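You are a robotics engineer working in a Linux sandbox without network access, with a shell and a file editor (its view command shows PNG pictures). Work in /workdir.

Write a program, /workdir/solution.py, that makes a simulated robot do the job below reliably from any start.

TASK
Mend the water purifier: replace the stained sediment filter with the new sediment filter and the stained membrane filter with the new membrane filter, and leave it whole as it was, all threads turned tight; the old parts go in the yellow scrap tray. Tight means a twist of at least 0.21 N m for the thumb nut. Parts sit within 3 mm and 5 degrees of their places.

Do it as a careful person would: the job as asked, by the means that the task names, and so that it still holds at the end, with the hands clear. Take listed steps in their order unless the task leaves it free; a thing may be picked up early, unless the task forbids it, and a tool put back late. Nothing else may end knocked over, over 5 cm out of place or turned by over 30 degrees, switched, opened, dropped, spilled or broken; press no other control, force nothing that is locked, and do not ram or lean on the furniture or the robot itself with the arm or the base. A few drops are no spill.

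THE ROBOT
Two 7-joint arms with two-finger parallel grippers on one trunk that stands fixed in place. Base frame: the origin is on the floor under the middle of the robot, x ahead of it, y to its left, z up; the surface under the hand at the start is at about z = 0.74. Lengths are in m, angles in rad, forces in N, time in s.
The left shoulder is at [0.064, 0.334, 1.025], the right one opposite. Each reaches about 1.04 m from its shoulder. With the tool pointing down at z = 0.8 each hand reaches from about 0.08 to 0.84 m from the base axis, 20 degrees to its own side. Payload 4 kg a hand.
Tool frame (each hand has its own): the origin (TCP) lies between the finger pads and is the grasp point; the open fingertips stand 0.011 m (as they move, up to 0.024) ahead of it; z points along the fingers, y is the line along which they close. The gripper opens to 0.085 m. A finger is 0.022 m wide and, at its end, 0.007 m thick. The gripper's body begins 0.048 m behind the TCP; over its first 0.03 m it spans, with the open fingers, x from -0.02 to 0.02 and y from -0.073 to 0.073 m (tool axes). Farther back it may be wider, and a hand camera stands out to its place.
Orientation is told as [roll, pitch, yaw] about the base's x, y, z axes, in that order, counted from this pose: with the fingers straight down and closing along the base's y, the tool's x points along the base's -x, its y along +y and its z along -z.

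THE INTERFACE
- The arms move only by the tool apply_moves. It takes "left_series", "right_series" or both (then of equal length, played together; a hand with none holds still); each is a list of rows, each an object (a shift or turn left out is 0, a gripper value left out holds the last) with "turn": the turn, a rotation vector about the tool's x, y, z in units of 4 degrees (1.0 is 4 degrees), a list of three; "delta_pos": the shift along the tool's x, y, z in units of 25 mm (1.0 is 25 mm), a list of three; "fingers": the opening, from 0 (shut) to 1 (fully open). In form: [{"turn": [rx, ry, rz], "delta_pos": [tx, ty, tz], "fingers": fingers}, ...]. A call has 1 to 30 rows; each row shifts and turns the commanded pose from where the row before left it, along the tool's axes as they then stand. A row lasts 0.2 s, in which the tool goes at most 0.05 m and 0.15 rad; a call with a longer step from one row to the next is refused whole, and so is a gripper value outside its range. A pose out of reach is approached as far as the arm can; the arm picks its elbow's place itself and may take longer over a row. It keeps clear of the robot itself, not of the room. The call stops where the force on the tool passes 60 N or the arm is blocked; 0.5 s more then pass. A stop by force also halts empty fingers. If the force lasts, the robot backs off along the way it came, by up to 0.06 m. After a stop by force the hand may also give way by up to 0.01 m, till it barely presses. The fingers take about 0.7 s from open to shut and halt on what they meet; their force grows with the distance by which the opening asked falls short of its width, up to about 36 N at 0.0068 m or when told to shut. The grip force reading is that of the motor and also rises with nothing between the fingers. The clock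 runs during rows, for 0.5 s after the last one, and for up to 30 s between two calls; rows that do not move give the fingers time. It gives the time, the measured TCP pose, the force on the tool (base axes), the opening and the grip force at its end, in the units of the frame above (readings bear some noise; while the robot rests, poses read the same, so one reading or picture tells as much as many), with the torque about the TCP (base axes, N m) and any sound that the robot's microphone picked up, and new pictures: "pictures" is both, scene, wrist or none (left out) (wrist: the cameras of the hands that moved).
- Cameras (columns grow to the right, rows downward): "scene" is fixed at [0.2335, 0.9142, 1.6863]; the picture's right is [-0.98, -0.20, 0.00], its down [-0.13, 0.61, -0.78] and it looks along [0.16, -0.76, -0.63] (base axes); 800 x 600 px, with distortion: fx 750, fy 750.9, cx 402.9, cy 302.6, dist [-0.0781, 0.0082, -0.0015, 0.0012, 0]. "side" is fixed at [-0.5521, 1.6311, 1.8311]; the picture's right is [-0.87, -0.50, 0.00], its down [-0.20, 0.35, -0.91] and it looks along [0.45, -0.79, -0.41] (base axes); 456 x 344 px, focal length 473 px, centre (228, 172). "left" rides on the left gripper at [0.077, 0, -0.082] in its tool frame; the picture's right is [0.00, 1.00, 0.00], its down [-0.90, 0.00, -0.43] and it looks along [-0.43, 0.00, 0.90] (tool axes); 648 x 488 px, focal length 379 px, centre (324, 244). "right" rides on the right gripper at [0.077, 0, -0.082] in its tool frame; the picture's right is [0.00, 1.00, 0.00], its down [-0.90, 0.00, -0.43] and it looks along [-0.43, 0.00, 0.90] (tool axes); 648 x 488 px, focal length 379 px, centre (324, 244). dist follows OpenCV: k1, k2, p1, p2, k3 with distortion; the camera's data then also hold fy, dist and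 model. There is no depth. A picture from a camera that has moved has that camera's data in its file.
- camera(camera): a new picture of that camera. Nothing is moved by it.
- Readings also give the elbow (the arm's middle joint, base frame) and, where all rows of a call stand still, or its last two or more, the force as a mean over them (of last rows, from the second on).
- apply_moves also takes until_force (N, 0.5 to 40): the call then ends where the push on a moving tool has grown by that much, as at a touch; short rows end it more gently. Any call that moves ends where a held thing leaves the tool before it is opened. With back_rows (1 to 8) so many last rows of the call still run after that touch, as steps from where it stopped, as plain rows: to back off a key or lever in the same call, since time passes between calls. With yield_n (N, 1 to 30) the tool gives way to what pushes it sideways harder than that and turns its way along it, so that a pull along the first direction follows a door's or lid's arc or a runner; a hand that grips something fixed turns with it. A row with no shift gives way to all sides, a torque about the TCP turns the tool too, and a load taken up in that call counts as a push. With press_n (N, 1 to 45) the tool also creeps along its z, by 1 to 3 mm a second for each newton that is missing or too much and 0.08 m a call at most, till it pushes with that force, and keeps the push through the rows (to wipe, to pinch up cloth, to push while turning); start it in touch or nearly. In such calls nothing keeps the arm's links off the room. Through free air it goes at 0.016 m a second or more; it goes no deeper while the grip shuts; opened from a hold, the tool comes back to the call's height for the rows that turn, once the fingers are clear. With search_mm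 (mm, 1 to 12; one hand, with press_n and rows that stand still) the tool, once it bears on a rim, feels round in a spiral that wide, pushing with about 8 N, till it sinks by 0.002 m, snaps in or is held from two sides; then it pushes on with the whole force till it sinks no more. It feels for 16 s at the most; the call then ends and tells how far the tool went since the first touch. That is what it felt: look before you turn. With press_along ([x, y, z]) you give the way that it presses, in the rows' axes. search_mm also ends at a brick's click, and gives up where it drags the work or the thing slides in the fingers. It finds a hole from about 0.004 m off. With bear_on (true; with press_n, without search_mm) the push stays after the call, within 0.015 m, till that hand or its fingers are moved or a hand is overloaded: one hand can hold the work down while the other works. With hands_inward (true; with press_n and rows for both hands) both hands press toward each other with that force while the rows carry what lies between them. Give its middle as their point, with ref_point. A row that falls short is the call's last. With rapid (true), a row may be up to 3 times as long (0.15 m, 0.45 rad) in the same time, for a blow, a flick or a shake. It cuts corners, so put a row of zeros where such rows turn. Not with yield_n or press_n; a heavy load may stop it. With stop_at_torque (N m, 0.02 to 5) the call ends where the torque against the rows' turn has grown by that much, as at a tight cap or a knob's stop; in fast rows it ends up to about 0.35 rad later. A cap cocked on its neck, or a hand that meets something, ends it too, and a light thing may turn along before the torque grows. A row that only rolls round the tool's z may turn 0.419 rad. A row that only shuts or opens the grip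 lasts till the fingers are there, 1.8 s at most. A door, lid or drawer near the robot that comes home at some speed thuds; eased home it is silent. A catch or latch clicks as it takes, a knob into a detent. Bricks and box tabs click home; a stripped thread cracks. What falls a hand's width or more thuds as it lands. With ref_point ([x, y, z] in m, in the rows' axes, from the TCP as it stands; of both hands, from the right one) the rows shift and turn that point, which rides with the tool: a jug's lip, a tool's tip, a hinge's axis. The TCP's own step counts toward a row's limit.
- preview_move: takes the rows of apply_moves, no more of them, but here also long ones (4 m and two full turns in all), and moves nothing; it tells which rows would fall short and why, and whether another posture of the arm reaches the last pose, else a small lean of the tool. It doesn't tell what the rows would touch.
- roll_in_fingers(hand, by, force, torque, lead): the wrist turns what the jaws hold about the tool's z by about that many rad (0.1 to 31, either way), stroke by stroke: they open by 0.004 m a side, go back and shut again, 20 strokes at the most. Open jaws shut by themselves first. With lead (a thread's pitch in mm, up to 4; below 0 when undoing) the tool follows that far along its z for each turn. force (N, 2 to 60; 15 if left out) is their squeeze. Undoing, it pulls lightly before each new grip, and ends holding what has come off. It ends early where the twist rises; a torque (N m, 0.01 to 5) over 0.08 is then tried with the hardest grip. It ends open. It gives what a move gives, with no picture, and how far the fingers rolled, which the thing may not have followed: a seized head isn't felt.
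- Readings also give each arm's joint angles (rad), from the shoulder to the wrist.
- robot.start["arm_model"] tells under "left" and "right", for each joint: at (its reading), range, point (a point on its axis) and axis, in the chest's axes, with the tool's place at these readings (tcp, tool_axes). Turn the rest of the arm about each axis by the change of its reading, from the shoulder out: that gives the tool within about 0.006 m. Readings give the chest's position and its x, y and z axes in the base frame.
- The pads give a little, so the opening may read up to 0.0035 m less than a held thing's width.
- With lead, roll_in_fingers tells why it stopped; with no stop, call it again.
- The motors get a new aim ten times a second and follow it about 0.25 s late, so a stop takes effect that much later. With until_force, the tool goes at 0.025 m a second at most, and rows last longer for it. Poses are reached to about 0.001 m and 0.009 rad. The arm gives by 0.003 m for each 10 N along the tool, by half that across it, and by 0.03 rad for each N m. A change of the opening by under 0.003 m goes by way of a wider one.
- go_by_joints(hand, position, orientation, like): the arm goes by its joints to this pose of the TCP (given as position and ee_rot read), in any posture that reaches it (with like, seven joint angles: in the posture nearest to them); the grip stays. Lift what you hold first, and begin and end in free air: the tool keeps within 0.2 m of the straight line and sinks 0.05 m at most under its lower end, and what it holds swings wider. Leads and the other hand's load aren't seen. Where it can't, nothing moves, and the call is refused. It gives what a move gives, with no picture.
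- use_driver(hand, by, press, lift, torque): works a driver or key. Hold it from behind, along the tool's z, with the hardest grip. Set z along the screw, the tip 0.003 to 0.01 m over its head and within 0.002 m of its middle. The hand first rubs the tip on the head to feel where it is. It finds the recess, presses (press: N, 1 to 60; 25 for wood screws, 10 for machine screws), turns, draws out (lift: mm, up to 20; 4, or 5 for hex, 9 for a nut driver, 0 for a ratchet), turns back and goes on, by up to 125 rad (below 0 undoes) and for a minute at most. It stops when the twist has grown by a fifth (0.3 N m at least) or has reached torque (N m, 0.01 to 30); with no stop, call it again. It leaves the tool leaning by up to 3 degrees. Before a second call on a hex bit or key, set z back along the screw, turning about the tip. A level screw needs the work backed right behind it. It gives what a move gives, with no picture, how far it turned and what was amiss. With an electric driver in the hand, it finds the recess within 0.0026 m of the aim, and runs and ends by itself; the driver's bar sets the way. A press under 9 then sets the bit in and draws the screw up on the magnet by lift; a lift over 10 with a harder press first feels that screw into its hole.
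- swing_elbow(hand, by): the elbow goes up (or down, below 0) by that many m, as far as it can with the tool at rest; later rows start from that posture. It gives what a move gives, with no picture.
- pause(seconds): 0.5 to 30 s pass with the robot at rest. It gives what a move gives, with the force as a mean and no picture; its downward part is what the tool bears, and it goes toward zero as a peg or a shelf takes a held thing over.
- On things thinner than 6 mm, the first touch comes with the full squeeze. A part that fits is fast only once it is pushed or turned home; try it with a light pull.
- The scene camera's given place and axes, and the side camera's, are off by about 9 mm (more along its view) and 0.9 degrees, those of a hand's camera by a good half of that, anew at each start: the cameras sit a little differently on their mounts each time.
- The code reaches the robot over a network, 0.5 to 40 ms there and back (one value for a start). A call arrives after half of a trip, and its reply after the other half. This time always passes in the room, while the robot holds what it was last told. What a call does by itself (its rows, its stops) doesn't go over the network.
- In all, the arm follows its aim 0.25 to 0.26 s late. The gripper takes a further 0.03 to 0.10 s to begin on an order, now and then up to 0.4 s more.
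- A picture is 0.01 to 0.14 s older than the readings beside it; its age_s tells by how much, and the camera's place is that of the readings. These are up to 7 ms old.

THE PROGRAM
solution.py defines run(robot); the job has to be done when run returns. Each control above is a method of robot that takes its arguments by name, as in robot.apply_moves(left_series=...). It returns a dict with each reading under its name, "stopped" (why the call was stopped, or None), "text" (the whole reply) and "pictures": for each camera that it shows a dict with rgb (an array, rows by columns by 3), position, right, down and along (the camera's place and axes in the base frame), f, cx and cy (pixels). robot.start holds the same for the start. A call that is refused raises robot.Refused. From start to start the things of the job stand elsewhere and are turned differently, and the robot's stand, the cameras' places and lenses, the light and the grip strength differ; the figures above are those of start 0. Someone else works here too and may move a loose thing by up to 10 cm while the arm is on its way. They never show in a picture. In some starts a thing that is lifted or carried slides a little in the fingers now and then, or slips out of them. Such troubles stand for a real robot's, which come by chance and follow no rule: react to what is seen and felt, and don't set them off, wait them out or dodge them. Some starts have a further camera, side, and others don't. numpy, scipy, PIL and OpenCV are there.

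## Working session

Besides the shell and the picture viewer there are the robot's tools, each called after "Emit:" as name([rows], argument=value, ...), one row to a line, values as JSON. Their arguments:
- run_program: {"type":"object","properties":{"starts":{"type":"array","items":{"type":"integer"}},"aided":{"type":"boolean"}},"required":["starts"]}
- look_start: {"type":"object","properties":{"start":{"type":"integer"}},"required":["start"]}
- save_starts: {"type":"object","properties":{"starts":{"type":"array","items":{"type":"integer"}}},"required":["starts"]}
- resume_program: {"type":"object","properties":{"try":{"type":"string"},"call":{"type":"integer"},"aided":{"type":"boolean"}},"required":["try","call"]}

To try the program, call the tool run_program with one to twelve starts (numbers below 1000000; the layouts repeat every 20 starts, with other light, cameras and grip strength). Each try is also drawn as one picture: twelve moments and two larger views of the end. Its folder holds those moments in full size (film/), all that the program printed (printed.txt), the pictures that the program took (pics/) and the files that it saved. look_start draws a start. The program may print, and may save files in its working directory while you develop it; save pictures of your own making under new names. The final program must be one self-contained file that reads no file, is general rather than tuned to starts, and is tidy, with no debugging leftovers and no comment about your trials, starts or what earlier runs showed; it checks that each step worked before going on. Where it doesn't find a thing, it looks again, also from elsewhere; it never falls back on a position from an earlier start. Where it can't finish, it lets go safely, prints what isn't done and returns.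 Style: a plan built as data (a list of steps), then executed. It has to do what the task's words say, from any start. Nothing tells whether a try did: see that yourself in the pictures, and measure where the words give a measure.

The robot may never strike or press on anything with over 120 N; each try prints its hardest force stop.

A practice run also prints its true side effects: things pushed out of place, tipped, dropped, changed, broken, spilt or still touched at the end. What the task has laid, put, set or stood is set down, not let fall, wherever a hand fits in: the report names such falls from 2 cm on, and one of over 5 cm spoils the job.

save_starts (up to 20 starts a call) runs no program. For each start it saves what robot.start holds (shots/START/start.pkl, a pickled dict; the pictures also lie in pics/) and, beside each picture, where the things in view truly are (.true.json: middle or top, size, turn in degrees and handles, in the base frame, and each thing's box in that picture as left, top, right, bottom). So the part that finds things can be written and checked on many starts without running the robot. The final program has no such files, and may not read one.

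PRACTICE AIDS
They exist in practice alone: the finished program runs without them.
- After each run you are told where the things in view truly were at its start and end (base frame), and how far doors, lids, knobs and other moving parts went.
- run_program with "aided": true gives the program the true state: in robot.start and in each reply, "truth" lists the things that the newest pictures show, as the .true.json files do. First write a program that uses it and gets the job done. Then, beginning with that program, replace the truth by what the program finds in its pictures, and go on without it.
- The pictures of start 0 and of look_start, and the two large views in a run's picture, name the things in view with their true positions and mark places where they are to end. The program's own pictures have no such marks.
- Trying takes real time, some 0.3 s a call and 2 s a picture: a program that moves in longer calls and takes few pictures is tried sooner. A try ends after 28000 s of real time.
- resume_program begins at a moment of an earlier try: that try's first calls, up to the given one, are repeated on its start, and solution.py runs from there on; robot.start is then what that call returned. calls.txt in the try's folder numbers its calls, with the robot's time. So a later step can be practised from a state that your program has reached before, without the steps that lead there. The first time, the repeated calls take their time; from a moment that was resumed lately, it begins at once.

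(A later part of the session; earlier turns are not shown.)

```bash
cd /workdir; cat src/c_vision.py src/d_find.py
```

```text
# ---------------------------------------------------------------- vision

class View:
    """A hand camera's picture, with its colour cast and brightness evened out."""

    def __init__(self, picture, arm):
        rgb = cv2.GaussianBlur(picture['rgb'].astype(np.float32), (0, 0), 0.8)
        sample = rgb[:320:4, ::4].reshape(-1, 3)
        bright = sample.mean(1)
        grey = (np.ptp(sample, axis=1) < 0.25 * bright) & (bright > 0.5 * np.percentile(bright, 90)) & (bright < 245)
        self.image = rgb * (0.62 / np.median(sample[grey] if grey.any() else sample + 1, axis=0))
        self.told = frame(picture['position'])
        self.told[:3, :3] = np.c_[picture['right'], picture['down'], picture['along']]
        self.focal, self.centre = picture['f'], np.array([picture['cx'], picture['cy']]) - 0.5
        self.arm, self.tool, self.opening = arm, arm.pose, arm.opening

    @property
    def pose(self):
        return self.told @ self.arm.mount

    def project(self, points, pose=None):
        local = transform(np.linalg.inv(self.pose if pose is None else pose), points)
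        return self.focal * local[..., :2] / np.maximum(local[..., 2:], 1e-3) + self.centre

    def inside(self, pixels, border=3):
        return ((pixels >= border) & (pixels <= np.array(self.image.shape[1::-1]) - 1 - border)).all(-1)

    def colours(self, pixels):
        return cv2.remap(self.image, pixels.astype(np.float32), None, cv2.INTER_LINEAR, borderMode=cv2.BORDER_REPLICATE)

    def cast(self, pixels, things):
        """For each pixel: which of the things shows there (-1: none; last: the hand), and in what paint."""
        rays = np.c_[(pixels - self.centre) / self.focal, np.ones(len(pixels))]
        depth, which = np.full(len(rays), np.inf), np.full(len(rays), -1)
        paint = np.tile(PAINT['table'], (len(rays), 1))
        bodies = [(thing.pose, thing.kind.solids) for thing in things] + [(self.tool, finger_solids(self.opening))]
        for index, (pose, solids) in enumerate(bodies):
            camera = np.linalg.inv(pose) @ self.pose
            turned = rays @ camera[:3, :3].T
            for solid in solids:
                reach = solid.hit(camera[:3, 3], turned)
                nearer = reach < depth
                depth[nearer], which[nearer], paint[nearer] = reach[nearer], index, PAINT[solid.paint]
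        return which, paint

    def expected_edges(self, group, scene):
        """The visible edges of a group of things: points, normals in the picture, and steps in colour."""
        points, ways = [], []
        for thing in group:
            eye = transform(np.linalg.inv(thing.pose), self.pose[:3, 3])
            for solid in thing.kind.solids:
                step = 5 * np.linalg.norm(eye - (*solid.at, solid.top)) / self.focal
                point, way = solid.outline(eye, step)
                points.append(transform(thing.pose, point))
                ways.append(way @ thing.pose[:3, :3].T)
        points, ways = np.concatenate(points), np.concatenate(ways)
        pixels = self.project(points)
        normals = (self.project(points + 1e-5 * ways) - pixels)[:, ::-1] * (1, -1)
        normals /= np.linalg.norm(normals, axis=1, keepdims=True) + 1e-12
        things = group + [thing for thing in scene if thing not in group]
        keep = np.flatnonzero(self.inside(pixels))
        for gap in (0.03, 2.0):
            sides = np.concatenate([pixels[keep] + sign * gap * normals[keep] for sign in (1, -1)])
            ahead, behind = np.split(self.cast(sides, things)[1], 2)
            steps = ahead - behind
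            shows = np.nan_to_num(np.linalg.norm(steps, axis=1)) > 0.15
            keep, steps = keep[shows], steps[shows]
        return points[keep], normals[keep], steps

    def found_edges(self, points, normals, steps, reach):
        """Where, along its normal, each expected edge shows in the picture, and how clearly (0 to 1)."""
        pixels = self.project(points)
        offsets = np.arange(-reach - 1.5, reach + 1.6, 0.5)
        lines = pixels[:, None] + offsets[:, None] * normals[:, None]
        across = normals[:, None, ::-1] * (1, -1)
        profile = sum(self.colours(lines + side * across) for side in (-1.5, 0, 1.5)) / 3
        signal = (profile * steps[:, None]).sum(2) / (steps ** 2).sum(1, keepdims=True)
        slope = (signal[:, 3:] - signal[:, :-3]) / 1.5
        offsets = offsets[:-3] + 0.75
        peak = np.zeros(slope.shape, bool)
        peak[:, 1:-1] = (slope[:, 1:-1] >= slope[:, 2:]) & (slope[:, 1:-1] > slope[:, :-2])
        merit = np.where(peak, np.clip(slope, 0, 0.3) * (1 - 0.5 * (offsets / (reach + 1)) ** 2), 0)
        rows, best = np.arange(len(points)), merit.argmax(1).clip(1, len(offsets) - 2)
        before, top, after = (slope[rows, best + k] for k in (-1, 0, 1))
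        shift = offsets[best] + 0.25 * np.clip((before - after) / np.minimum(before - 2 * top + after, -1e-6), -2, 2)
        clear = np.where(peak[rows, best], np.clip((top - 0.02) / 0.08, 0, 1), 0)
        return pixels + shift[:, None] * normals, clear

    def plan(self, xs, ys, z):
        """The picture laid onto the plane at height z, and where it covers that plane."""
        points = np.stack(np.broadcast_arrays(xs[:, None], ys[None], z), -1)
        pixels = self.project(points)
        if not hasattr(self, 'open_field'):
            coarse = lattice(*(np.arange(0, size, 4) for size in self.image.shape[:2]))[:, ::-1]
            held = [self.arm.held] if self.arm.held else []
            self.open_field = (self.cast(coarse, held)[0] < 0).reshape(-1, (self.image.shape[1] + 3) // 4)
        seen = self.inside(pixels)
        columns, rows = (pixels[seen] / 4).astype(int).T
        seen[seen] = self.open_field[rows, columns]
        return self.colours(pixels), seen


ON_TABLE = (0.02, 0.02, 1e-6, 1e-6, 1e-6, 0.3)
FIXED = (1e-6,) * 6
MOUNT_PLAY = (0.005,) * 3 + (0.01,) * 3


def fit(thing, views, scene, play=ON_TABLE, calibrate=False, reaches=(14, 7, 3, 2)):
    """Move a thing, with all that it holds, onto its edges in the views.

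    play is how freely it may shift and turn along its own axes. With calibrate, the
    camera's place on the hand is fitted too. Gives the share of the expected edges that
    were found, along whichever of its x and y axes they tell less about.
    """
    group = [thing] + [other for other in scene if other.holder is thing]
    arm = views[0].arm
    scale = np.r_[play, MOUNT_PLAY if calibrate else []]
    support = 0.0
    for reach in reaches:
        matches = []
        for view in views:
            points, normals, steps = view.expected_edges(group, scene)
            if len(points):
                pixels, clear = view.found_edges(points, normals, steps, reach)
                strength = np.minimum(np.linalg.norm(steps, axis=1), 0.8)
                matches.append((view, transform(np.linalg.inv(thing.pose), points), normals, pixels, clear, strength))
        if sum(len(match[1]) for match in matches) < 20:
            return 0.0
        clear, strength = (np.concatenate([match[k] for match in matches]) for k in (4, 5))

        def misses(x):
            step = x * scale
            pose = thing.pose @ frame(step[:3], step[3:6])
            mount = frame(step[6:9], step[9:]) if calibrate else np.eye(4)
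            return np.concatenate([((view.project(transform(pose, points), view.pose @ mount) - pixels) * normals).sum(1)
                                   for view, points, normals, pixels, _, _ in matches])

        x = np.zeros(len(scale))
        miss = misses(x)
        slopes = np.array([(misses(0.01 * unit) - miss) / 0.01 for unit in np.eye(len(x))]).T
        for width in np.geomspace(reach, max(0.7, reach / 6), 8):
            weight = clear * strength / (1 + ((miss + slopes @ x) / width) ** 2) ** 2
            x = -np.linalg.solve(slopes.T @ (weight[:, None] * slopes) + np.eye(len(x)), slopes.T @ (weight * miss))
        found = clear * (np.abs(misses(x)) < 1.5)
        telling = strength[:, None] * slopes[:, :2] ** 2
        telling /= (telling / strength[:, None]).max(0)
        support = (found @ telling / np.maximum(telling.sum(0), 3)).min()
        step = x * scale
        thing.local = thing.local @ frame(step[:3], step[3:6])
        if calibrate:
            arm.mount = arm.mount @ frame(step[6:9], step[9:])
    return support


CELL = 0.003
XS, YS = np.arange(0.1, 0.9, CELL), np.arange(-0.7, 0.5, CELL)      # the grid laid over the table


def ramp(value, low, high):
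    return np.clip((value - low) / (high - low), 0, 1)


def likeness(colours, look):
    """How much each cell of a plan picture has a look: a hue, 'dark', 'white' or 'pale' (lighter than around)."""
    hue, saturation, value = cv2.split(cv2.cvtColor(colours, cv2.COLOR_RGB2HSV))
    if look == 'dark':
        return ramp(value, 0.44, 0.3)
    if look == 'white':
        return ramp(value, 0.35, 0.55) * ramp(saturation, 0.3, 0.15)
    if look == 'pale':
        return ramp(value - cv2.GaussianBlur(value, (0, 0), 0.01 / CELL), 0, 0.07) * ramp(saturation, 0.3, 0.15)
    middle, spread = HUES[look]
    return np.exp(-0.5 * (wrap(hue - middle, 360) / spread) ** 2) * ramp(saturation, 0.22, 0.42) * ramp(value, 0.08, 0.16)


def candidates(thing, views, scene, floor, within=None, count=4):
    """The poses on a level floor at which the thing's marks agree best with the views."""
    parts = [(thing.kind, np.eye(4))] + [(other.kind, other.local) for other in scene if other.holder is thing]
    marks = [(look, round(floor + local[2, 3] + z, 3), transform(local, np.c_[points, np.zeros(len(points))])[:, :2])
             for kind, local in parts for look, z, points in kind.marks]
    plans = {z: [view.plan(XS, YS, z) for view in views] for z in {mark[1] for mark in marks}}
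    size = max(np.hypot(*mark[2].T).max() for mark in marks)
    pad, maps = int(size / CELL) + 2, {}
    for look, z in {mark[:2] for mark in marks}:
        total, seen_by = 0.003, 0.01
        for colours, seen in plans[z]:
            like = likeness(colours, look.lstrip('-'))
            total, seen_by = total + seen * (1 - like if look[0] == '-' else like), seen_by + seen
        maps[look, z] = np.pad((total / seen_by).astype(np.float32), pad)
    stride = 2 if size > 0.1 else 1
    xs, ys = XS[::stride], YS[::stride]
    best, best_yaw = np.full((len(xs), len(ys)), -np.inf), np.zeros((len(xs), len(ys)))
    for yaw in np.arange(0, thing.kind.period + 1e-6, 0.003 * (1 + stride) / size):
        score = 0
        for look, z, points in marks:
            cells = np.round(points @ level(0, 0, 0, yaw)[:2, :2].T / CELL).astype(int) + pad
            total = sum(maps[look, z][i:i + len(XS):stride, j:j + len(YS):stride] for i, j in cells)
            score = score + np.log(0.15 + total / len(cells))
        better = score > best
        best[better], best_yaw[better] = score[better], yaw
    if within:
        best[np.hypot(xs[:, None] - thing.pose[0, 3], ys - thing.pose[1, 3]) > within] = -np.inf
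    poses = []
    for _ in range(count):
        i, j = np.unravel_index(best.argmax(), best.shape)
        poses.append(level(xs[i], ys[j], floor, best_yaw[i, j]))
        best[np.hypot(xs[:, None] - xs[i], ys - ys[j]) < 0.02] = -np.inf
    return poses


def height_map(things):
    """How high the things stand over each cell of the grid."""
    heights = np.zeros((len(XS), len(YS)), np.float32)
    for thing in things:
        for solid in thing.kind.solids:
            if np.isscalar(solid.size):
                outline = ring(solid.size, 12) + solid.at
            else:
                outline = lattice((-1, 1), (-1, 1)) * solid.size + solid.at
            corners = transform(thing.pose, np.array([(*xy, z) for xy in outline for z in (solid.bottom, solid.top)]))
            cells = np.round((corners[:, 1::-1] - (YS[0], XS[0])) / CELL).astype(np.int32)
            cover = cv2.fillConvexPoly(np.zeros_like(heights), cv2.convexHull(cells), corners[:, 2].max() - TABLE)
            heights = np.maximum(heights, cover)
    return heights


def disc(radius):
    cells = int(radius / CELL)
    return np.hypot(*np.ogrid[-cells:cells + 1, -cells:cells + 1]) < cells + 0.5


def distance_to(cells):
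    """The distance from each cell of the grid to the marked ones; below 0 within them."""
    return (ndimage.distance_transform_edt(~cells) - ndimage.distance_transform_edt(cells)) * CELL


def lookup(grid, places, points):
    """The least value of a grid under a set of points, laid out at each of the places."""
    cells = np.round((places[:, None] + points - (XS[0], YS[0])) / CELL).astype(int)
    return grid[cells[..., 0].clip(0, len(XS) - 1), cells[..., 1].clip(0, len(YS) - 1)].min(1)


class Table:
    """Where the table is bare, and what stands on and around it besides the things of the job."""

    def __init__(self, views, scene):
        beside = distance_to(height_map(scene) > 0)
        self.bare = np.zeros(beside.shape, bool)
        steps = []
        for view in views:
            colours, seen = view.plan(XS, YS, TABLE)
            _, saturation, value = cv2.split(cv2.cvtColor(colours, cv2.COLOR_RGB2HSV))
            step = np.abs(np.gradient(np.log(cv2.GaussianBlur(value, (0, 0), 0.7) + 0.05)))
            plain = seen & (saturation < 0.3) & (value > 0.25) & (np.hypot(*step) < 0.035) & (beside > 0)
            regions, _ = ndimage.label(ndimage.binary_opening(plain, disc(0.01)))
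            touching = np.bincount(regions[beside < 0.025], minlength=regions.max() + 1) > 60
            self.bare |= touching[regions] & (regions > 0)
            steps.append(np.ma.array(step, mask=[~seen] * 2))
        front, wall = (self.border(steps, beside < 0, axis) for axis in (0, 1))
        self.wall = YS[wall]
        self.bare = ndimage.binary_closing(self.bare, disc(0.007))
        self.bare[:front + 2], self.bare[:, :wall + 2] = False, False
        self.clutter = np.where(ndimage.binary_opening(~self.bare & (beside > 0.015), disc(0.007)), 0.22, 0.0)
        self.clutter[:front + 6], self.clutter[:, :wall + 2] = 0.0, np.inf

    @staticmethod
    def border(steps, taken, axis):
        """The first long straight edge before the things: the table's front (axis 0) or the wall's foot (1)."""
        lines = np.ma.array([np.ma.median(step[axis], axis=1 - axis) for step in steps]).mean(0).filled(1.0)
        first = np.flatnonzero(taken.any(1 - axis))[0]
        return max(np.flatnonzero(lines[:first] > 0.04), default=0)
```

```bash
cd /workdir; cat dev/base.py dev/kin.py dev/vt.py
```

```text
import numpy as np, cv2, pickle, time
from scipy.spatial.transform import Rotation as Rot
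np.set_printoptions(suppress=True, linewidth=200)
R0 = np.diag([-1.0, 1.0, -1.0])
def down(yaw, pitch=0.0):
    return Rot.from_euler('z', yaw).as_matrix() @ Rot.from_euler('y', pitch).as_matrix() @ R0
class Arm:
    def __init__(s, bot, name):
        s.bot, s.name = bot, name
        s.sync()
    def sync(s): s.pc, s.Rc = s.p, s.R
    @property
    def p(s): return np.array(s.bot.last[s.name + '_position'], float)
    @property
    def R(s): return Rot.from_euler('xyz', s.bot.last[s.name + '_ee_rot']).as_matrix() @ R0
    @property
    def f(s): return np.array(s.bot.last[s.name + '_wrist_force'], float)
    @property
    def w(s): return s.bot.last[s.name + '_gripper_width']
    def st(s):
        L = s.bot.last
        return f"p {np.round(s.p*1000,1)} rot {L[s.name+'_ee_rot']} F {s.f} M {L[s.name+'_moment']} w {s.w} j7 {L[s.name+'_joint angles'][6]} elb {np.round(L[s.name+'_elbow'],2)}"
    def rows(s, p, R, step=0.03, turn=0.12, fingers=None):
        p0, Rs = s.pc, s.Rc
        rv = Rot.from_matrix(Rs.T @ R).as_rotvec()
        n = int(max(1, np.ceil(np.linalg.norm(p - p0) / step), np.ceil(np.linalg.norm(rv) / turn)))
        out = []
        for i in range(n):
            Ri = Rs @ Rot.from_rotvec(rv * i / n).as_matrix()
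            r = dict(delta_pos=list(map(float, Ri.T @ (p - p0) / n / 0.025)), turn=list(map(float, rv / n / np.radians(4))))
            if fingers is not None: r['fingers'] = fingers / 0.085
            out.append(r)
        return out
    def play(s, rows, **kw):
        for i in range(0, len(rows), 30):
            r = s.bot.call('apply_moves', **{s.name + '_series': rows[i:i + 30]}, **kw)
            if r['stopped']: break
        return r
    def go(s, p, R=None, step=0.03, turn=0.12, fingers=None, quiet=False, **kw):
        p = np.array(p, float); R = s.Rc if R is None else R
        r = s.play(s.rows(p, R, step, turn, fingers), **kw)
        s.pc, s.Rc = p, R
        if r['stopped'] or 'press_n' in kw: s.sync()
        if not quiet or extra(r): print(' go', s.st(), extra(r))
        return r
    def q(s, *a, **k): return s.go(*a, quiet=True, **k)
    def press(s, n, rows=3, **kw):
        r = s.play([{}] * rows, press_n=n, **kw); s.sync()
        print(' press', n, s.st(), extra(r)); return r
    def roll(s, by, **kw):
        r = s.bot.call('roll_in_fingers', hand=s.name, by=by, **kw); s.sync()
        print(' roll', by, s.st(), extra(r)); return r
    def grip(s, w):
        r = s.play([dict(fingers=float(w / 0.085))])
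        print(' grip', s.w, r[s.name + '_gripper_force'], s.f, extra(r))
        return r
    def shot(s, tag, show=None):
        r = s.bot.robot.camera(camera=s.name)
        pic = r['pictures'][s.name]
        pickle.dump(dict(pic=pic, p=s.p, R=s.R, truth=r.get('truth'), w=s.w), open(f'shot_{tag}.pkl', 'wb'))
        if show: print('  TRUE', [(x['name'], x['centre'], x['yaw'], x['tilt']) for x in r['truth'] if show in x['name']])
        return r
def extra(r):
    return [l for l in r['text'].split('\n') if not l.startswith(('left_', 'right_', 'chest', 't:', 'hardest')) and 'joints allow' not in l]
class Bot:
    def __init__(s, robot):
        s.robot = robot; s.last = dict(robot.start); s.start = robot.start
        s.left, s.right = Arm(s, 'left'), Arm(s, 'right')
    def call(s, name, **kw):
        r = getattr(s.robot, name)(**kw)
        s.last.update(r)
        return r
def truth(r, name):
    return [x for x in r['truth'] if x['name'] == name]
c = np.array([0.449, -0.055]); a = np.radians(-128.2)
u = np.array([np.cos(a), np.sin(a), 0]); v = np.array([-u[1], u[0], 0])
def P(x, y, z): return np.array([c[0], c[1], 0]) + u * x + v * y + [0, 0, z]
def up(p, z): return np.array([p[0], p[1], z])
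def spin(A, by, dz=0.0, rate=0.4, **kw):
    """by: yaw change (ccw from above)"""
    n = int(np.ceil(abs(by) / rate))
    rows = [dict(turn=[0, 0, float(-by / n / np.radians(4))], delta_pos=[0, 0, float(-dz / n / 0.025)]) for _ in range(n)]
    t0 = A.bot.last['t']
    r = A.play(rows, **kw)
    A.pc = A.pc + [0, 0, dz]; A.Rc = Rot.from_euler('z', by).as_matrix() @ A.Rc
    if r['stopped'] or 'press_n' in kw: A.sync()
    print(' spin', round(by, 2), 'dt', round(r['t'] - t0, 1), A.st(), extra(r))
    return r
from scipy.optimize import least_squares
class Chain:
    """The arm's kinematics, from robot.start['arm_model']."""
    def __init__(self, start, name):
        m = start['arm_model'][name]
        self.side = 1.0 if name == 'left' else -1.0
        self.at, self.range = np.array(m['at']), np.array(m['range'])
        self.point = np.array(m['point']) + start['chest position']
        self.axis = np.array(m['axis']) / np.linalg.norm(m['axis'], axis=1)[:, None]
        self.tcp = np.array(m['tcp']) + start['chest position']
        self.tool = Rot.from_matrix(np.array(m['tool_axes']).T).as_matrix()
        self.shoulder = self.point[1]
    def forward(self, q):
        R, t, pts, axs = np.eye(3), np.zeros(3), [], []
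        turns = Rot.from_rotvec(self.axis * (q - self.at)[:, None]).as_matrix()
        for point, axis, T in zip(self.point, self.axis, turns):
            pts.append(R @ point + t); axs.append(R @ axis)
            t = t + R @ (point - T @ point); R = R @ T
        return R @ self.tcp + t, R @ self.tool, np.array(pts), np.array(axs)
    def follow(self, q, p, R, its=30):
        for _ in range(its):
            tp, tR, pts, axs = self.forward(q)
            e = np.r_[p - tp, Rot.from_matrix(R @ tR.T).as_rotvec()]
            if np.abs(e).max() < 1e-4: break
            J = np.r_[np.cross(axs, tp - pts).T, axs.T]
            q = q + J.T @ np.linalg.solve(J @ J.T + 1e-4 * np.eye(6), e)
        return q
    def posture(self, p, R):
        """Joint angles for a tool pose, with the elbow high and leaning to the left; and the miss in metres."""
        _, _, pts, _ = self.forward(self.at)
        upper, fore = np.linalg.norm(pts[3] - pts[1]), np.linalg.norm(pts[5] - pts[3])
        reach = p - R[:, 2] * np.linalg.norm(self.tcp - pts[5]) - self.shoulder
        d = min(np.linalg.norm(reach), upper + fore - 0.002)
        n = reach / np.linalg.norm(reach)
        along = (upper ** 2 - fore ** 2 + d ** 2) / (2 * d)
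        left = np.cross([0, 0, 1.0], n); left /= np.linalg.norm(left)
        for lean in np.arange(0.3, 1.0, 0.05):
            elbow = along * n + np.sqrt(upper ** 2 - along ** 2) * (np.cos(lean) * np.cross(n, left) + np.sin(lean) * left)
            if self.side > 0 or elbow[1] > 0.12: break
        heading = np.arctan2(elbow[1], elbow[0])
        q = np.array([-self.side * heading, np.arccos(elbow[2] / upper), 0, 1.3, 0, 1.4, 0.0])
        q[2] = -self.side * (heading - np.arctan2(*(reach - elbow)[1::-1]))
        _, tR, _, axs = self.forward(q)
        q[6] = Rot.from_matrix(R @ tR.T).as_rotvec() @ axs[6]
        def cost(q):
            tp, tR, pts, _ = self.forward(q)
            over = np.maximum(0, np.abs(q - self.range.mean(1)) - np.ptp(self.range, axis=1) / 2 + 0.08)
            return np.r_[100 * (tp - p), 30 * Rot.from_matrix(R @ tR.T).as_rotvec(), 10 * over, pts[3] - self.shoulder - elbow]
        q = least_squares(cost, q, max_nfev=40).x
        return q, np.linalg.norm(self.forward(q)[0] - p)
def joints(A): return np.array(A.bot.last[A.name + '_joint angles'])
def jump(A, p, R, inward=0.10):
    if not hasattr(A, 'chain'): A.chain = Chain(A.bot.start, A.name)
    p = np.array(p, float)
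    q, err = A.chain.posture(p, R); t0 = A.bot.last['t']; q1 = joints(A)
    r = A.bot.call('go_by_joints', hand=A.name, position=list(map(float, p)), orientation=list(map(float, Rot.from_matrix(R @ R0).as_euler('xyz'))), like=list(map(float, q)))
    A.pc, A.Rc = p, R
    print(' jump dt', round(r['t'] - t0, 1), 'dq', np.abs(q - q1).max().round(2), 'ikerr', round(err, 4), 'err', np.round((A.p - p) * 1000, 1), 'q-like', np.abs(joints(A) - q).max().round(2), np.round(q, 1), 'elb', np.round(r[A.name + '_elbow'], 2), extra(r))
import sys, pickle, glob, time
exec(''.join(open('/workdir/src/'+f).read() for f in ('a_head.py','b_models.py','c_vision.py','d_find.py')))
np.set_printoptions(suppress=True, linewidth=200, precision=1)
class FakeArm:
    def __init__(s): s.mount=np.eye(4); s.held=None
def load(f, arm):
    d=pickle.load(open(f,'rb')); arm.pose=frame(d['p']); arm.pose[:3,:3]=d['R']; arm.opening=d['w']
    v=View(d['pic'],arm); v.truth=d['truth']; v.rgb=d['pic']['rgb']; return v
def rundir(s): return f'/workdir/runs/{12 if s<10 else 13:03d}_start{s}'
NOM={'purifier base':[0],'stained sediment filter':[-.114],'carbon filter':[-.038],'stained membrane filter':[.038],'polishing filter':[.114],'clamp plate':[0],'link pipe':[-.076,.076],'thumb nut':[-.16,.16]}
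def true_purifier(truth):
    b=[x for x in truth if x['name']=='purifier base'][0]; a=np.radians(b['yaw']); u=np.array([np.cos(a),np.sin(a)])
    X,P=[],[]
    for x in truth:
        if x['name'] in NOM:
            s=(np.array(x['centre'][:2])-b['centre'][:2])@u
            X.append(min(NOM[x['name']],key=lambda n:abs(n-s))); P.append(x['centre'][:2])
    k=np.polyfit(X,np.array(P),1)
    return level(*k[1],TABLE,np.arctan2(k[0][1],k[0][0]))
def purifier(pose):
    base=Thing('base',BASE,None,pose); out=[base]
    for c,x in SLOTS.items(): out.append(Thing(c,filter_kind(c,'brown' if c in('orange','blue') else 'white'),base,level(x,0,.03)))
    out.append(Thing('plate',PLATE,base,level(0,0,.155)))
    for s in (-1,1):
        out.append(Thing('nut',NUT,base,level(s*STUD,0,.165))); out.append(Thing('pipe',PIPE,base,level(s*.076,0,.168)))
    return out
def draw(v, group, scene, sc=2, reach=3):
    im=(255*(v.image/1.15).clip(0,1)**0.8).astype('uint8'); im=cv2.resize(im,None,fx=sc,fy=sc,interpolation=cv2.INTER_CUBIC)
    p,n,st=v.expected_edges(group,scene)
    if len(p):
        px=v.project(p); f,c=v.found_edges(p,n,st,reach)
        for a,b,cc in zip(px,f,c):
            ok=cc>0.5 and np.linalg.norm(a-b)<1.5
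            cv2.circle(im,tuple(np.round((a+.5)*sc-.5).astype(int)),1,(0,255,0) if ok else (255,0,0),-1)
    return im
def save(ims,cols,f='/workdir/pics/m1.png'):
    h=max(i.shape[0] for i in ims); w=max(i.shape[1] for i in ims)
    W=np.zeros((h*((len(ims)+cols-1)//cols),w*cols,3),'uint8')
    for k,i in enumerate(ims): W[k//cols*h:k//cols*h+i.shape[0],k%cols*w:k%cols*w+i.shape[1]]=i
    cv2.imwrite(f,W[...,::-1])
def calibrated(s):
    arm=FakeArm(); V=[load(f,arm) for f in sorted(glob.glob(rundir(s)+'/shot_C*.pkl'))]
    T=true_purifier(max((v.truth for v in V),key=len)); S=purifier(T@level(.003,-.003,0,.02))
    sup=fit(S[0],V,S,calibrate=True,reaches=(20,12,6,3,2))
    return arm,V,S,T,sup
def calibrated(s):
    arm=FakeArm(); V=[load(f,arm) for f in sorted(glob.glob(rundir(s)+'/shot_[RC]?.pkl'))]
    T=true_purifier(max((v.truth for v in V),key=len)); S=purifier(T@level(.003,-.003,0,.02))
    sup=fit(S[0],V,S,calibrate=True,reaches=(20,12,6,3,2))
    return arm,V,S,T,sup
def get_mount(s):
    import os
    f=f'/workdir/dev/mount{s}.pkl'
    if not os.path.exists(f):
        arm,V,S,T,sup=calibrated(s); pickle.dump((arm.mount,S[0].pose),open(f,'wb'))
    m,p=pickle.load(open(f,'rb')); arm=FakeArm(); arm.mount=m; return arm,p
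def crop(v,group,scene,c,half=70,sc=5):
    im=draw(v,group,scene,sc); u,w=v.project(np.array(c,float)).astype(int)
    u=np.clip(u,half,648-half); w=np.clip(w,half,488-half)
    return im[(w-half)*sc:(w+half)*sc,(u-half)*sc:(u+half)*sc]
def tr(v,name,near=None):
    c=[x for x in v.truth if x['name']==name]
    if not c: return None
    x=c[0] if near is None else min(c,key=lambda x:np.hypot(*(np.array(x['centre'][:2])-near[:2])))
    return level(*x['centre'][:2],x['foot_top_z'][0],np.radians(x['yaw']))
```

```bash
cd /workdir; cat dev/e13.py; cat dev/t4.py dev/t5.py; cat dev/e11.py 2>/dev/null; cat dev/e10.py; ls pics start0/pics
```

```text
import builtins
def print(*a):
    with open('log.txt', 'a') as f: builtins.print(*a, file=f)
def run(robot):
    B = Bot(robot); L, R = B.left, B.right
    T = {}; ALL = []
    def shot(A, tag):
        B.call('pause', seconds=0.5)
        r = A.shot(tag)
        for x in r['truth']: T[x['name']] = x
        ALL[:] = r['truth']
        return r
    for x in robot.start['truth']: T[x['name']] = x
    jump(R, (0.34, -0.26, 1.22), down(0.2 if joints(R)[6] < 0 else -0.6)); shot(R, 'R1')
    jump(L, (0.30, 0.15, 1.22), down(0)); shot(L, 'L1')
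    jump(L, (0.58, 0.15, 1.12), down(0)); shot(L, 'L2')
    c = np.array(T['purifier base']['centre']); c[2] = 1.07
    jump(L, (0.33, 0.42, 1.18), down(0.6))
    jump(R, (0.58, -0.28, 1.12), down(-0.6)); shot(R, 'R2')
    jump(R, (0.32, -0.03, 1.22), down(0)); shot(R, 'R3')
    jump(R, (0.56, -0.05, 1.12), down(0)); shot(R, 'R4')
    for k, y in enumerate((-210, -120, -30)):
        jump(R, c, down(np.radians(y))); shot(R, f'C{k}')
    py = np.radians(T['purifier base']['yaw']); c0 = c.copy()
    def near(name, p):
        cand = [x for x in ALL if x['name'] == name]
        return min(cand, key=lambda x: np.linalg.norm(np.array(x['centre'])[:2] - p[:2])) if cand else None
    def rel(A, name, tag):
        shot(A, tag); x = near(name, A.p)
        if x is None: print('   ', tag, 'not seen, w', A.w); return
        print('   ', tag, 'rel', np.round(1000 * A.R.T @ (np.array(x['centre']) - A.p), 1), 'yaw', x['yaw'], 'tilt', x['tilt'], 'w', A.w, 'F', A.f)
    def trial(A, name, p, yaw, zg, op, zc, tag):
        jump(A, up(p, zc), down(yaw)); shot(A, tag + 'h')
        x = near(name, p); print(tag, 'expected', p[:2], 'is', x and x['centre'])
        if x is None: return
        p = np.array(x['centre'])
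        A.q(up(p, zg + 0.05), fingers=op); shot(A, tag + 'l')
        x = near(name, p); print(tag, 'low is', x['centre']); p = np.array(x['centre'])
        A.q(up(p, zg + 0.05)); A.q(up(p, zg), step=0.01); A.grip(0); rel(A, name, tag + 'g')
        A.q(up(p, zg + 0.03), step=0.01); A.q(up(p, zc)); rel(A, name, tag + 'u')
        for k in range(2):
            A.q(up(p, zc) + [-0.05, 0.12 * (1 if p[1] < 0 else -1), 0]); A.q(up(p, zc)); rel(A, name, tag + f'c{k}')
        A.q(up(p, zg + 0.025))
        A.go(up(p, zg - 0.01), step=0.004, until_force=4)
        rel(A, name, tag + 'd')
        if 'pipe' in name: A.press(12); rel(A, name, tag + 'p')
        A.grip(op); A.q(up(A.pc, zc)); shot(A, tag + 'e'); print(tag, 'end', near(name, p))
    u = np.array([np.cos(py), np.sin(py), 0])
    trial(R, 'link pipe', c0 + 0.076 * u, py, 0.938, 0.04, 1.02, 'pB')
    trial(R, 'link pipe', c0 - 0.076 * u, py, 0.938, 0.04, 1.02, 'pA')
    for name in ('sediment filter', 'membrane filter'):
        p = np.array(T[name]['centre']); o = np.array(T['membrane filter' if name[0] == 's' else 'sediment filter']['centre'])
        if np.hypot(p[0] - 0.06, p[1] + 0.334) < 0.63 and np.linalg.norm(p - o) > 0.13 and abs(np.cross(u, p - c0)[2]) > 0.12:
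            trial(R, name, p, py, 0.855, 0.08, 1.06, name[:3])
    print('end t', B.last['t'])
exec(open('/workdir/dev/vt.py').read())
def best(thing,V,S,**k):
    out=[]
    for c in candidates(thing,V,S,TABLE):
        thing.local=c; sup=fit(thing,V,S,**k); out.append((sup,thing.local,c))
    out2=sorted(out,key=lambda o:-o[0]); thing.local=out2[0][1]
    return ' '.join('%.2f'%o[0] for o in out)
ims=[]
for s in range(int(sys.argv[1]),int(sys.argv[2])):
    t=time.time(); arm=FakeArm(); V=[load(f,arm) for f in sorted(glob.glob(rundir(s)+'/shot_R?.pkl'))]
    truth={x['name']:x for v in V for x in v.truth}
    T=true_purifier(max((v.truth for v in V),key=len)); S=purifier(np.eye(4))
    c=candidates(S[0],V,S,TABLE)[0]; d=np.linalg.inv(T)@c
    S[0].local=c; sup=fit(S[0],V,S,calibrate=True,reaches=(14,8,4,2)); d2=np.linalg.inv(T)@S[0].pose
    line=f'{s} coarse {d[:2,3]*1000} {np.degrees(heading(d)):.1f} sup {sup:.2f}'
    arm.mount,S[0].local=(lambda a,p:(a.mount,p))(*get_mount(s)); d2=np.linalg.inv(T)@S[0].pose; line+=f' cal {d2[:2,3]*1000} {np.degrees(heading(d2)):.2f}'; truth['yellow scrap tray']=dict(centre=truth['scrap']['top'])
    larm=FakeArm(); VL=[load(f,larm) for f in sorted(glob.glob(rundir(s)+'/shot_L?.pkl'))]
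    line+=' L%.2f'%fit(S[0],VL,S,play=FIXED,calibrate=True,reaches=(20,12,6,3,2))
    for v in VL: truth.update({x['name']:x for x in v.truth})
    for n,k in (('yellow scrap tray',TRAY),('sediment filter',filter_kind('orange','white')),('membrane filter',filter_kind('blue','white'))):
        th=Thing(n,k,None,np.eye(4)); r=best(th,V+VL,S); S.append(th)
        line+=f' | {r} {(th.pose[:2,3]-truth[n]["centre"][:2])*1000}'
    print(line,'t%.0f'%(time.time()-t),flush=True)
    bare=bare_table(V+VL,S); H=height_map(S)
    im=np.median([np.where(v.plan(XS,YS,TABLE)[1][...,None],v.plan(XS,YS,TABLE)[0],0) for v in V[2:3]],0)
    im=(im/1.2).clip(0,1); im[bare]=im[bare]*0.5+(0,0.4,0); im[H>0]=im[H>0]*0.5+(0.4,0,0)
    ims.append((im[::-1,::-1]*255).astype('uint8'))
save(ims,5,f'/workdir/pics/m{sys.argv[3]}.png')
exec(open('/workdir/dev/vt.py').read())
ims=[]
for s in range(20):
    arm,p=get_mount(s); V=[load(f,arm) for f in sorted(glob.glob(rundir(s)+'/shot_[RC]?.pkl'))]
    truth={x['name']:x for v in V for x in v.truth}
    S=purifier(p); sc=truth['scrap']; S.append(Thing('tray',TRAY,None,level(*sc['top'][:2],TABLE,np.radians(sc['yaw']+90)+np.pi/2*0)))
    S[-1].local=S[-1].local@level(0,0,0,np.pi/2)
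    for n in('sediment filter','membrane filter'): S.append(Thing(n,filter_kind('blue','white'),None,level(*truth[n]['centre'][:2],TABLE)))
    T=Table(V,S); H=height_map(S)
    sups=[fit(t,V[-4:],S) for t in [S[0]]+S[-3:]]
    print(s,'wall %.3f'%T.wall,'front %.3f'%XS[np.flatnonzero(T.bare.any(1))[0]],np.round(np.array(sups)*100),end=' | ')
    im=np.zeros(H.shape+(3,)); im[T.bare]=(0,.6,0); im[T.clutter>0]=(0,0,.7); im[T.clutter>1]=(.5,.5,.5); im[H>0]=(.8,0,0)
    ims.append((im[::-1,::-1]*255).astype('uint8'))
save(ims,5)
def run(robot):
    b = Bot(robot)
    if 'arm_model' not in b.start:
        print('no model'); b.start = pickle.load(open('/workdir/shots/0/start.pkl', 'rb'))
    A = b.right; L = b.left
    R = down(a)
    for k, (x, s) in enumerate(((0.16, [0.288, -0.061]), (-0.16, [0.311, 0.021]))):
        if k: jump(A, up(s, 1.0), down(-1.57)); A.q(up(s, 0.80), fingers=0.045); A.q(up(s, 0.768), step=0.01); A.play([dict(fingers=0)]); A.q(up(s, 1.0))
        jump(A, P(x, 0.0015 * k, 1.0), down(-0.3)); A.q(P(x, 0.0015 * k, 0.955))
        A.go(P(x, 0.0015 * k, 0.93), until_force=4, step=0.002)
        A.press(8, search_mm=4);  A.shot(f'no{k}', 'thumb')
        if A.p[2] > 0.9435: return
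        for i in range(12):
            r = spin(A, -4.6, dz=-0.00125 * 4.6 / 6.28, rate=0.4, stop_at_torque=0.12)
            if r['stopped']: break
            if i == 0:
                p0 = A.pc.copy(); A.go(p0 + [0, 0, 0.004]); A.q(p0)
            A.play([dict(fingers=0.042 / 0.085)])
            spin(A, 4.6); A.play([dict(fingers=0.0)])
        for i in range(4): spin(A, -0.03)
        A.play([dict(fingers=0.5)]); A.q(up(A.pc, 1.0)); A.shot(f'nq{k}', 'thumb')
    for k, (x, s, y) in enumerate(((0.076, [0.282, -0.361], -171), (-0.076, [0.28, -0.30], -180))):
        jump(A, up(s, 1.0), down(np.radians(y))); A.q(up(s, 0.80), fingers=0.035); A.go(up(s, 0.771), step=0.01); A.play([dict(fingers=0)]); A.q(up(s, 1.0))
        jump(A, P(x, 0.001 * k, 1.0), R); A.q(P(x, 0.001 * k, 0.96)); A.shot(f'pp{k}', 'pipe')
        A.go(P(x, 0.001 * k, 0.93), until_force=5, step=0.002)
        if A.p[2] > 0.943: A.press(8, search_mm=4)
        A.press(15, rows=5)
        A.play([dict(fingers=0.4)]); A.q(up(A.pc, 1.0)); A.shot(f'pq{k}', 'pipe')
pics:
m1.png
m2.png

start0/pics:
000_left.json
000_left.png
000_right.json
000_right.png
000_scene.json
000_scene.png
000_side.json
000_side.png
```

View /workdir/start0/pics/000_scene.png

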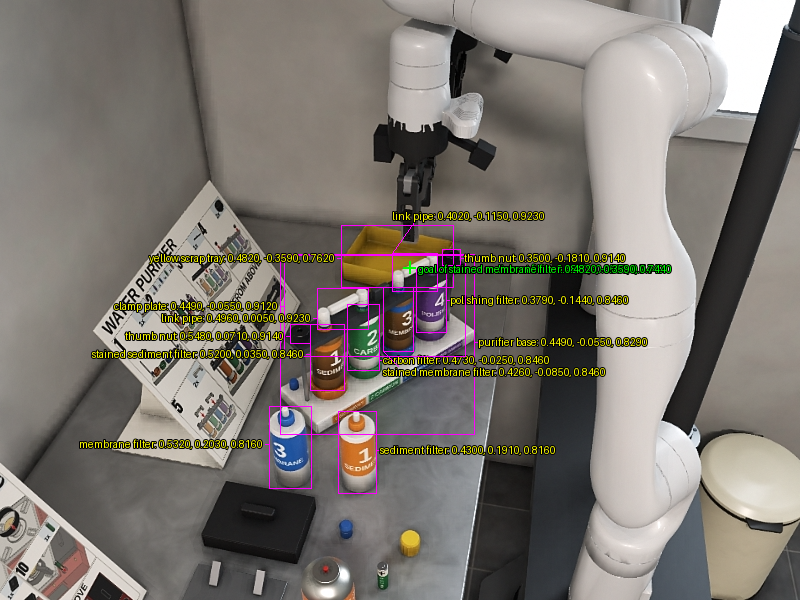

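```bash
cd /workdir; grep -l roll runs/*/printed.txt; grep -h " roll" runs/*/printed.txt | cut -c1-420 | head -20; echo; cut -c1-260 runs/011_start0/printed.txt | head -70
```

```text
runs/003_start0/printed.txt
runs/005_start0/printed.txt
runs/006_start0/printed.txt
fingers rolled: -3.142
strokes: 2 {'stopped': 'the arm was blocked (upper arm on something outside); the commanded pose is now the measured one', 't': 73.4, 'the right upper arm leant on something, up to 67 N': '', 'chest position': [-0.001, 0.0014, 1.0249], 'chest axes': [[1.0, 0.0, 0.0009], [0.0, 1.0, -0.0016], [-0.0009, 0.0016, 1.0]], 'hardest press of base, trunk or arm so far': '61 N', 'stops so far': 1, 'fingers rolled': -3.142, 'str
 roll -6.28 p [ 350.6 -180.3  935.8] rot [-0.009, 0.0, -0.265] F [-0.4  0.  -0.5] M [0.0, 0.01, 0.03] w 0.0419 j7 2.861 elb [ 0.09 -0.19  1.42] ['fingers rolled: -6.283', 'strokes: 3']
 roll -6.28 p [ 350.2 -180.5  937.9] rot [0.004, -0.002, -0.272] F [-0.2 -0.1 -0.1] M [0.01, 0.01, 0.02] w 0.0419 j7 2.815 elb [ 0.09 -0.2   1.42] ['fingers rolled: -6.283', 'strokes: 3']
 roll -6.28 p [ 350.5 -180.3  939.6] rot [-0.007, 0.002, -0.275] F [-0.2 -0.6 -0.3] M [-0.04, -0.03, 0.03] w 0.0419 j7 2.796 elb [ 0.09 -0.2   1.43] ['fingers rolled: -6.283', 'strokes: 3']
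 roll -6.28 p [ 350.5 -180.6  940.8] rot [0.005, -0.005, -0.277] F [-0.5 -0.5  0.3] M [0.0, -0.01, 0.02] w 0.0419 j7 2.789 elb [ 0.09 -0.21  1.43] ['fingers rolled: -6.283', 'strokes: 3']
 roll -6.28 p [ 350.5 -180.6  943.2] rot [0.002, 0.002, -0.281] F [0.1 0.3 0.4] M [-0.02, -0.02, -0.03] w 0.0419 j7 2.787 elb [ 0.09 -0.21  1.42] ['fingers rolled: -6.283', 'strokes: 3']
 roll -6.28 p [548.6  70.8 935.6] rot [0.002, -0.002, -0.268] F [-0.4  0.2 -0.6] M [0.01, -0.03, 0.01] w 0.042 j7 2.583 elb [ 0.25 -0.02  1.25] ['fingers rolled: -6.283', 'strokes: 3']
 roll -6.28 p [547.7  71.  937.1] rot [-0.004, 0.004, -0.275] F [-0.2  0.1 -0.1] M [-0.01, 0.01, -0.03] w 0.042 j7 2.599 elb [ 0.25 -0.02  1.23] ['fingers rolled: -6.283', 'strokes: 3']
 roll -6.28 p [548.6  70.8 938.9] rot [0.003, -0.006, -0.277] F [-1.   0.2 -0.1] M [-0.03, -0.01, 0.02] w 0.042 j7 2.616 elb [ 0.24 -0.01  1.23] ['fingers rolled: -6.283', 'strokes: 3']
 roll -6.28 p [548.6  70.7 940. ] rot [0.005, 0.003, -0.285] F [ 0.6 -0.9 -0.3] M [0.01, 0.0, 0.02] w 0.042 j7 2.611 elb [ 0.24 -0.01  1.23] ['fingers rolled: -6.283', 'strokes: 3']
 roll -6.28 p [548.5  70.9 942.1] rot [-0.005, 0.007, -0.288] F [-0.2  0.1 -0.2] M [-0.02, 0.0, 0.03] w 0.042 j7 2.597 elb [ 0.25 -0.01  1.22] ['fingers rolled: -6.283', 'strokes: 3']
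 roll -6.28 p [ 350.9 -180.7  946.4] rot [0.0, -0.004, -0.269] F [-0.2  0.5  0. ] M [0.0, 0.0, 0.02] w 0.0277 j7 2.71 elb [ 0.09 -0.23  1.43] ['fingers rolled: -6.283', 'strokes: 3', 'stopped: it has come off its thread and is still held']
 roll -6.28 p [548.2  70.8 945.5] rot [-0.004, 0.005, -0.263] F [-0.4  0.6 -0.3] M [-0.02, 0.0, 0.02] w 0.0274 j7 2.517 elb [ 0.25 -0.04  1.26] ['fingers rolled: -6.283', 'strokes: 3', 'stopped: it has come off its thread and is still held']

 jump dt 5.9 dq 1.86 ikerr 0.0 err [-0.3  0.1 -0.8] q-like 0.11 [ 1.7  0.3  1.5  1.9 -0.3  1.2  2.8] elb [ 0.07 -0.23  1.43] []
 go p [ 350.4 -180.6  939.2] rot [-0.002, 0.0, -0.298] F [-0.3 -0.4  0.7] M [-0.07, 0.0, -0.04] w 0.0279 j7 2.775 elb [ 0.09 -0.2   1.42] ["stopped in row 10 (right hand): the force on the tool changed by as much as was asked; the commanded pose now lies on th
 press 8 p [ 350.4 -180.6  939.2] rot [-0.002, 0.0, -0.305] F [ 0.2 -0.3  0.9] M [-0.02, 0.01, 0.03] w 0.0277 j7 2.751 elb [ 0.09 -0.21  1.43] ['the right tool went since the first touch: [0.0, 0.0, 0.0]', 'stopped in row 3 (right hand): it sank and bears agai
  TRUE [('thumb nut', [0.311, 0.02, 0.749], -24.0, 0), ('thumb nut', [0.35, -0.181, 0.921], 49.0, 0)]
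 spin -4.6 dt 4.3 p [ 350.4 -180.5  938.5] rot [0.0, 0.005, 1.379] F [ 0.5 -0.6 -0.7] M [-0.04, 0.01, -0.01] w 0.0277 j7 -0.843 elb [0.17 0.06 1.15] []
 go p [ 350.4 -180.5  938.5] rot [0.0, 0.005, 1.379] F [  0.9   0.2 -11.8] M [0.03, -0.05, -0.08] w 0.0277 j7 -0.862 elb [0.16 0.06 1.16] []
 spin 4.6 dt 3.9 p [ 350.9 -180.   938.4] rot [-0.002, -0.006, -0.302] F [ 0.4  0.7 -0.4] M [-0.01, -0.02, 0.01] w 0.042 j7 1.923 elb [ 0.19 -0.39  1.42] []
 spin -4.6 dt 4.1 p [ 350.4 -179.9  937.3] rot [-0.002, 0.002, 1.379] F [-1.1 -0.4  2.3] M [0.07, -0.09, 0.0] w 0.0279 j7 -1.309 elb [ 0.08 -0.05  1.34] []
 spin 4.6 dt 4.7 p [ 351.6 -181.1  940.1] rot [0.0, -0.012, -0.693] F [ 0.3 -0.3 -0.7] M [0.03, -0.01, 0.01] w 0.0421 j7 1.323 elb [ 0.23 -0.43  1.39] ['the right upper arm leant on something, up to 26 N', 'stops so far: 1', 'stopped in row 12 (right hand): th
 spin -4.6 dt 4.0 p [ 351.1 -179.4  939.5] rot [-0.005, -0.003, 0.988] F [-3.6  1.7  2.2] M [0.15, 0.15, 0.02] w 0.0296 j7 -1.688 elb [ 0.08 -0.05  1.34] ['stops so far: 1']
 spin 4.6 dt 4.0 p [ 352.3 -182.2  941.3] rot [0.007, -0.021, -1.023] F [ 0.1  0.  -0.4] M [0.0, -0.01, -0.03] w 0.0425 j7 0.932 elb [ 0.25 -0.44  1.39] ['the right upper arm leant on something, up to 27 N', 'stops so far: 2', 'stopped in row 12 (right hand): 
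 spin -4.6 dt 4.0 p [ 350.1 -180.8  940.4] rot [-0.011, -0.003, 0.666] F [-4.7  7.2  5.3] M [0.21, 0.13, 0.03] w 0.0279 j7 -2.026 elb [ 0.08 -0.05  1.34] ['the right upper arm leant on something, up to 10 N', 'stops so far: 2']
 spin 4.6 dt 4.8 p [ 353.4 -182.9  942.5] rot [0.021, -0.021, -1.311] F [-0.4 -0.8  0.7] M [0.02, -0.01, -0.01] w 0.0421 j7 0.681 elb [ 0.23 -0.43  1.39] ['the right upper arm leant on something, up to 35 N', 'stops so far: 3', 'stopped in row 12 (right hand):
 spin -4.6 dt 5.3 p [ 353.  -179.5  941.6] rot [-0.01, -0.022, 0.379] F [-1.   5.3 -0.9] M [0.15, -0.01, -0.03] w 0.03 j7 -2.272 elb [ 0.08 -0.04  1.33] ['stops so far: 3']
 spin 4.6 dt 4.1 p [ 354.1 -183.6  941.3] rot [0.026, -0.021, -1.305] F [ 0.   0.6 -0.2] M [-0.02, -0.01, 0.01] w 0.0416 j7 0.939 elb [ 0.18 -0.39  1.42] ['stops so far: 3']
 spin -4.6 dt 4.7 p [ 350.6 -180.6  940.7] rot [-0.014, -0.012, 0.379] F [-5.5  5.4  3.6] M [-0.11, 0.08, 0.02] w 0.0276 j7 -2.276 elb [ 0.07 -0.04  1.33] ['stops so far: 3']
 spin 4.6 dt 5.0 p [ 354.5 -185.2  942.9] rot [0.036, -0.026, -1.499] F [ 0.5 -0.5 -0.4] M [0.02, 0.01, 0.02] w 0.042 j7 0.487 elb [ 0.23 -0.43  1.4 ] ['the right upper arm leant on something, up to 28 N', 'stops so far: 4', 'stopped in row 12 (right hand): th
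 spin -4.6 dt 4.0 p [ 353.5 -179.9  941.8] rot [-0.021, -0.033, 0.19] F [-1.4 10.1 -0.1] M [-0.03, 0.06, -0.05] w 0.0294 j7 -2.417 elb [ 0.07 -0.03  1.32] ['stops so far: 4']
 spin 4.6 dt 4.1 p [ 354.9 -185.5  941.7] rot [0.035, -0.026, -1.498] F [-0.5 -0.3 -1.2] M [0.0, 0.01, 0.0] w 0.0423 j7 0.796 elb [ 0.17 -0.37  1.43] ['stops so far: 4']
 spin -4.6 dt 5.3 p [ 353.1 -180.8  940.6] rot [-0.019, -0.032, 0.192] F [-3.5  8.9  1.4] M [0.14, 0.1, -0.02] w 0.0277 j7 -2.323 elb [0.09 0.   1.28] ['stops so far: 4']
 spin 4.6 dt 4.1 p [ 355.3 -185.7  940.7] rot [0.036, -0.023, -1.496] F [-0.6 -1.4  0.3] M [-0.03, 0.02, 0.02] w 0.0418 j7 0.763 elb [ 0.18 -0.38  1.43] ['stops so far: 4']
 spin -4.6 dt 4.6 p [ 354.  -180.8  939.3] rot [-0.023, -0.035, 0.195] F [-0.5 10.8 -1.1] M [0.16, -0.08, -0.04] w 0.0301 j7 -2.398 elb [ 0.07 -0.02  1.31] ['stops so far: 4']
 spin 4.6 dt 4.1 p [ 355.2 -185.   939.1] rot [0.036, -0.024, -1.497] F [-0.3  0.  -0.1] M [-0.02, 0.0, -0.02] w 0.042 j7 0.75 elb [ 0.18 -0.38  1.42] ['stops so far: 4']
 spin -4.6 dt 1.1 p [ 349.8 -185.3  939.1] rot [0.028, -0.019, -1.86] F [0.2 0.5 0. ] M [-0.02, -0.06, 0.01] w 0.0297 j7 0.536 elb [ 0.16 -0.35  1.43] ['stops so far: 4', 'stopped in row 2 (right hand): the torque grew by the amount asked; the commanded pose i
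 spin -0.03 dt 0.7 p [ 349.7 -185.3  939.1] rot [0.03, -0.019, -1.89] F [-0.4 -0.9 -0.4] M [-0.01, 0.0, 0.04] w 0.0297 j7 0.508 elb [ 0.16 -0.35  1.43] ['stops so far: 4']
 spin -0.03 dt 0.7 p [ 349.6 -185.2  939.1] rot [0.03, -0.019, -1.92] F [0.5 0.1 0.8] M [-0.03, 0.01, 0.07] w 0.0297 j7 0.48 elb [ 0.16 -0.35  1.43] ['stops so far: 4']
 spin -0.03 dt 0.7 p [ 349.5 -185.2  939.1] rot [0.03, -0.019, -1.948] F [-1.9  0.5 -0.1] M [0.03, 0.0, 0.06] w 0.0297 j7 0.454 elb [ 0.16 -0.35  1.43] ['stops so far: 4']
 spin -0.03 dt 0.7 p [ 349.4 -185.1  939.1] rot [0.029, -0.021, -1.979] F [-3.2 -1.6  0.1] M [-0.02, -0.05, 0.09] w 0.0297 j7 0.422 elb [ 0.16 -0.35  1.43] ['stops so far: 4']
 go p [ 349.7 -186.   999.6] rot [0.031, -0.019, -1.979] F [0.  0.8 0.1] M [0.0, 0.01, 0.03] w 0.0424 j7 0.534 elb [ 0.12 -0.34  1.44] ['stops so far: 4']
  TRUE [('thumb nut', [0.311, 0.02, 0.749], -24.0, 0), ('thumb nut', [0.351, -0.182, 0.913], -148.0, 0)]
 jump dt 4.9 dq 1.62 ikerr 0.0 err [ 0.6 -0.3 -0.6] q-like 0.01 [ 1.5  0.4  0.7  1.6 -0.3  1.2  0.9] elb [ 0.09 -0.17  1.41] ['stops so far: 4']
 go p [310.9  20.6 799.5] rot [-0.002, -0.002, -1.571] F [ 0.6 -0.8  0. ] M [-0.01, 0.03, -0.05] w 0.045 j7 1.115 elb [ 0.13 -0.07  1.35] ['stops so far: 4']
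 go p [311.3  21.2 767.4] rot [-0.002, -0.002, -1.569] F [0.6 0.  0. ] M [-0.01, 0.03, -0.01] w 0.045 j7 1.148 elb [ 0.15 -0.06  1.33] ['stops so far: 4']
 go p [ 310.2   20.3 1000.4] rot [-0.002, 0.0, -1.569] F [ 0.5 -0.3 -0.4] M [0.01, 0.04, 0.0] w 0.0281 j7 0.881 elb [ 0.09 -0.17  1.42] ['stops so far: 4']
 jump dt 4.7 dq 1.4 ikerr 0.0 err [-0.   0.3 -0.5] q-like 0.06 [ 0.8  0.9  0.4  0.7 -0.3  1.6  2.3] elb [ 0.29 -0.11  1.3 ] ['stops so far: 4']
 go p [550.   69.7 955.4] rot [0.0, 0.0, -0.3] F [-0.8 -0.7 -0.1] M [0.0, 0.01, 0.01] w 0.0281 j7 2.29 elb [ 0.29 -0.1   1.3 ] ['stops so far: 4']
 go p [548.8  70.2 946.7] rot [0.0, 0.0, -0.3] F [-0.5 -0.4  1.9] M [0.01, 0.0, 0.0] w 0.0281 j7 2.29 elb [ 0.29 -0.1   1.3 ] ['stops so far: 4', "stopped in row 8 (right hand): the force on the tool changed by as much as was asked; the commanded pose now lies
 press 8 p [546.6  70.2 946.2] rot [0.026, -0.012, -0.3] F [0.  0.9 2.6] M [0.02, -0.02, 0.04] w 0.0281 j7 2.29 elb [ 0.28 -0.1   1.3 ] ['the right tool went since the first touch: [-0.0023, -0.0002, -0.0004]', 'stops so far: 4', 'stopped in row 3 (right hand)
  TRUE [('thumb nut', [0.548, 0.07, 0.928], 49.0, 1), ('thumb nut', [0.351, -0.182, 0.913], -147.0, 0)]
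```

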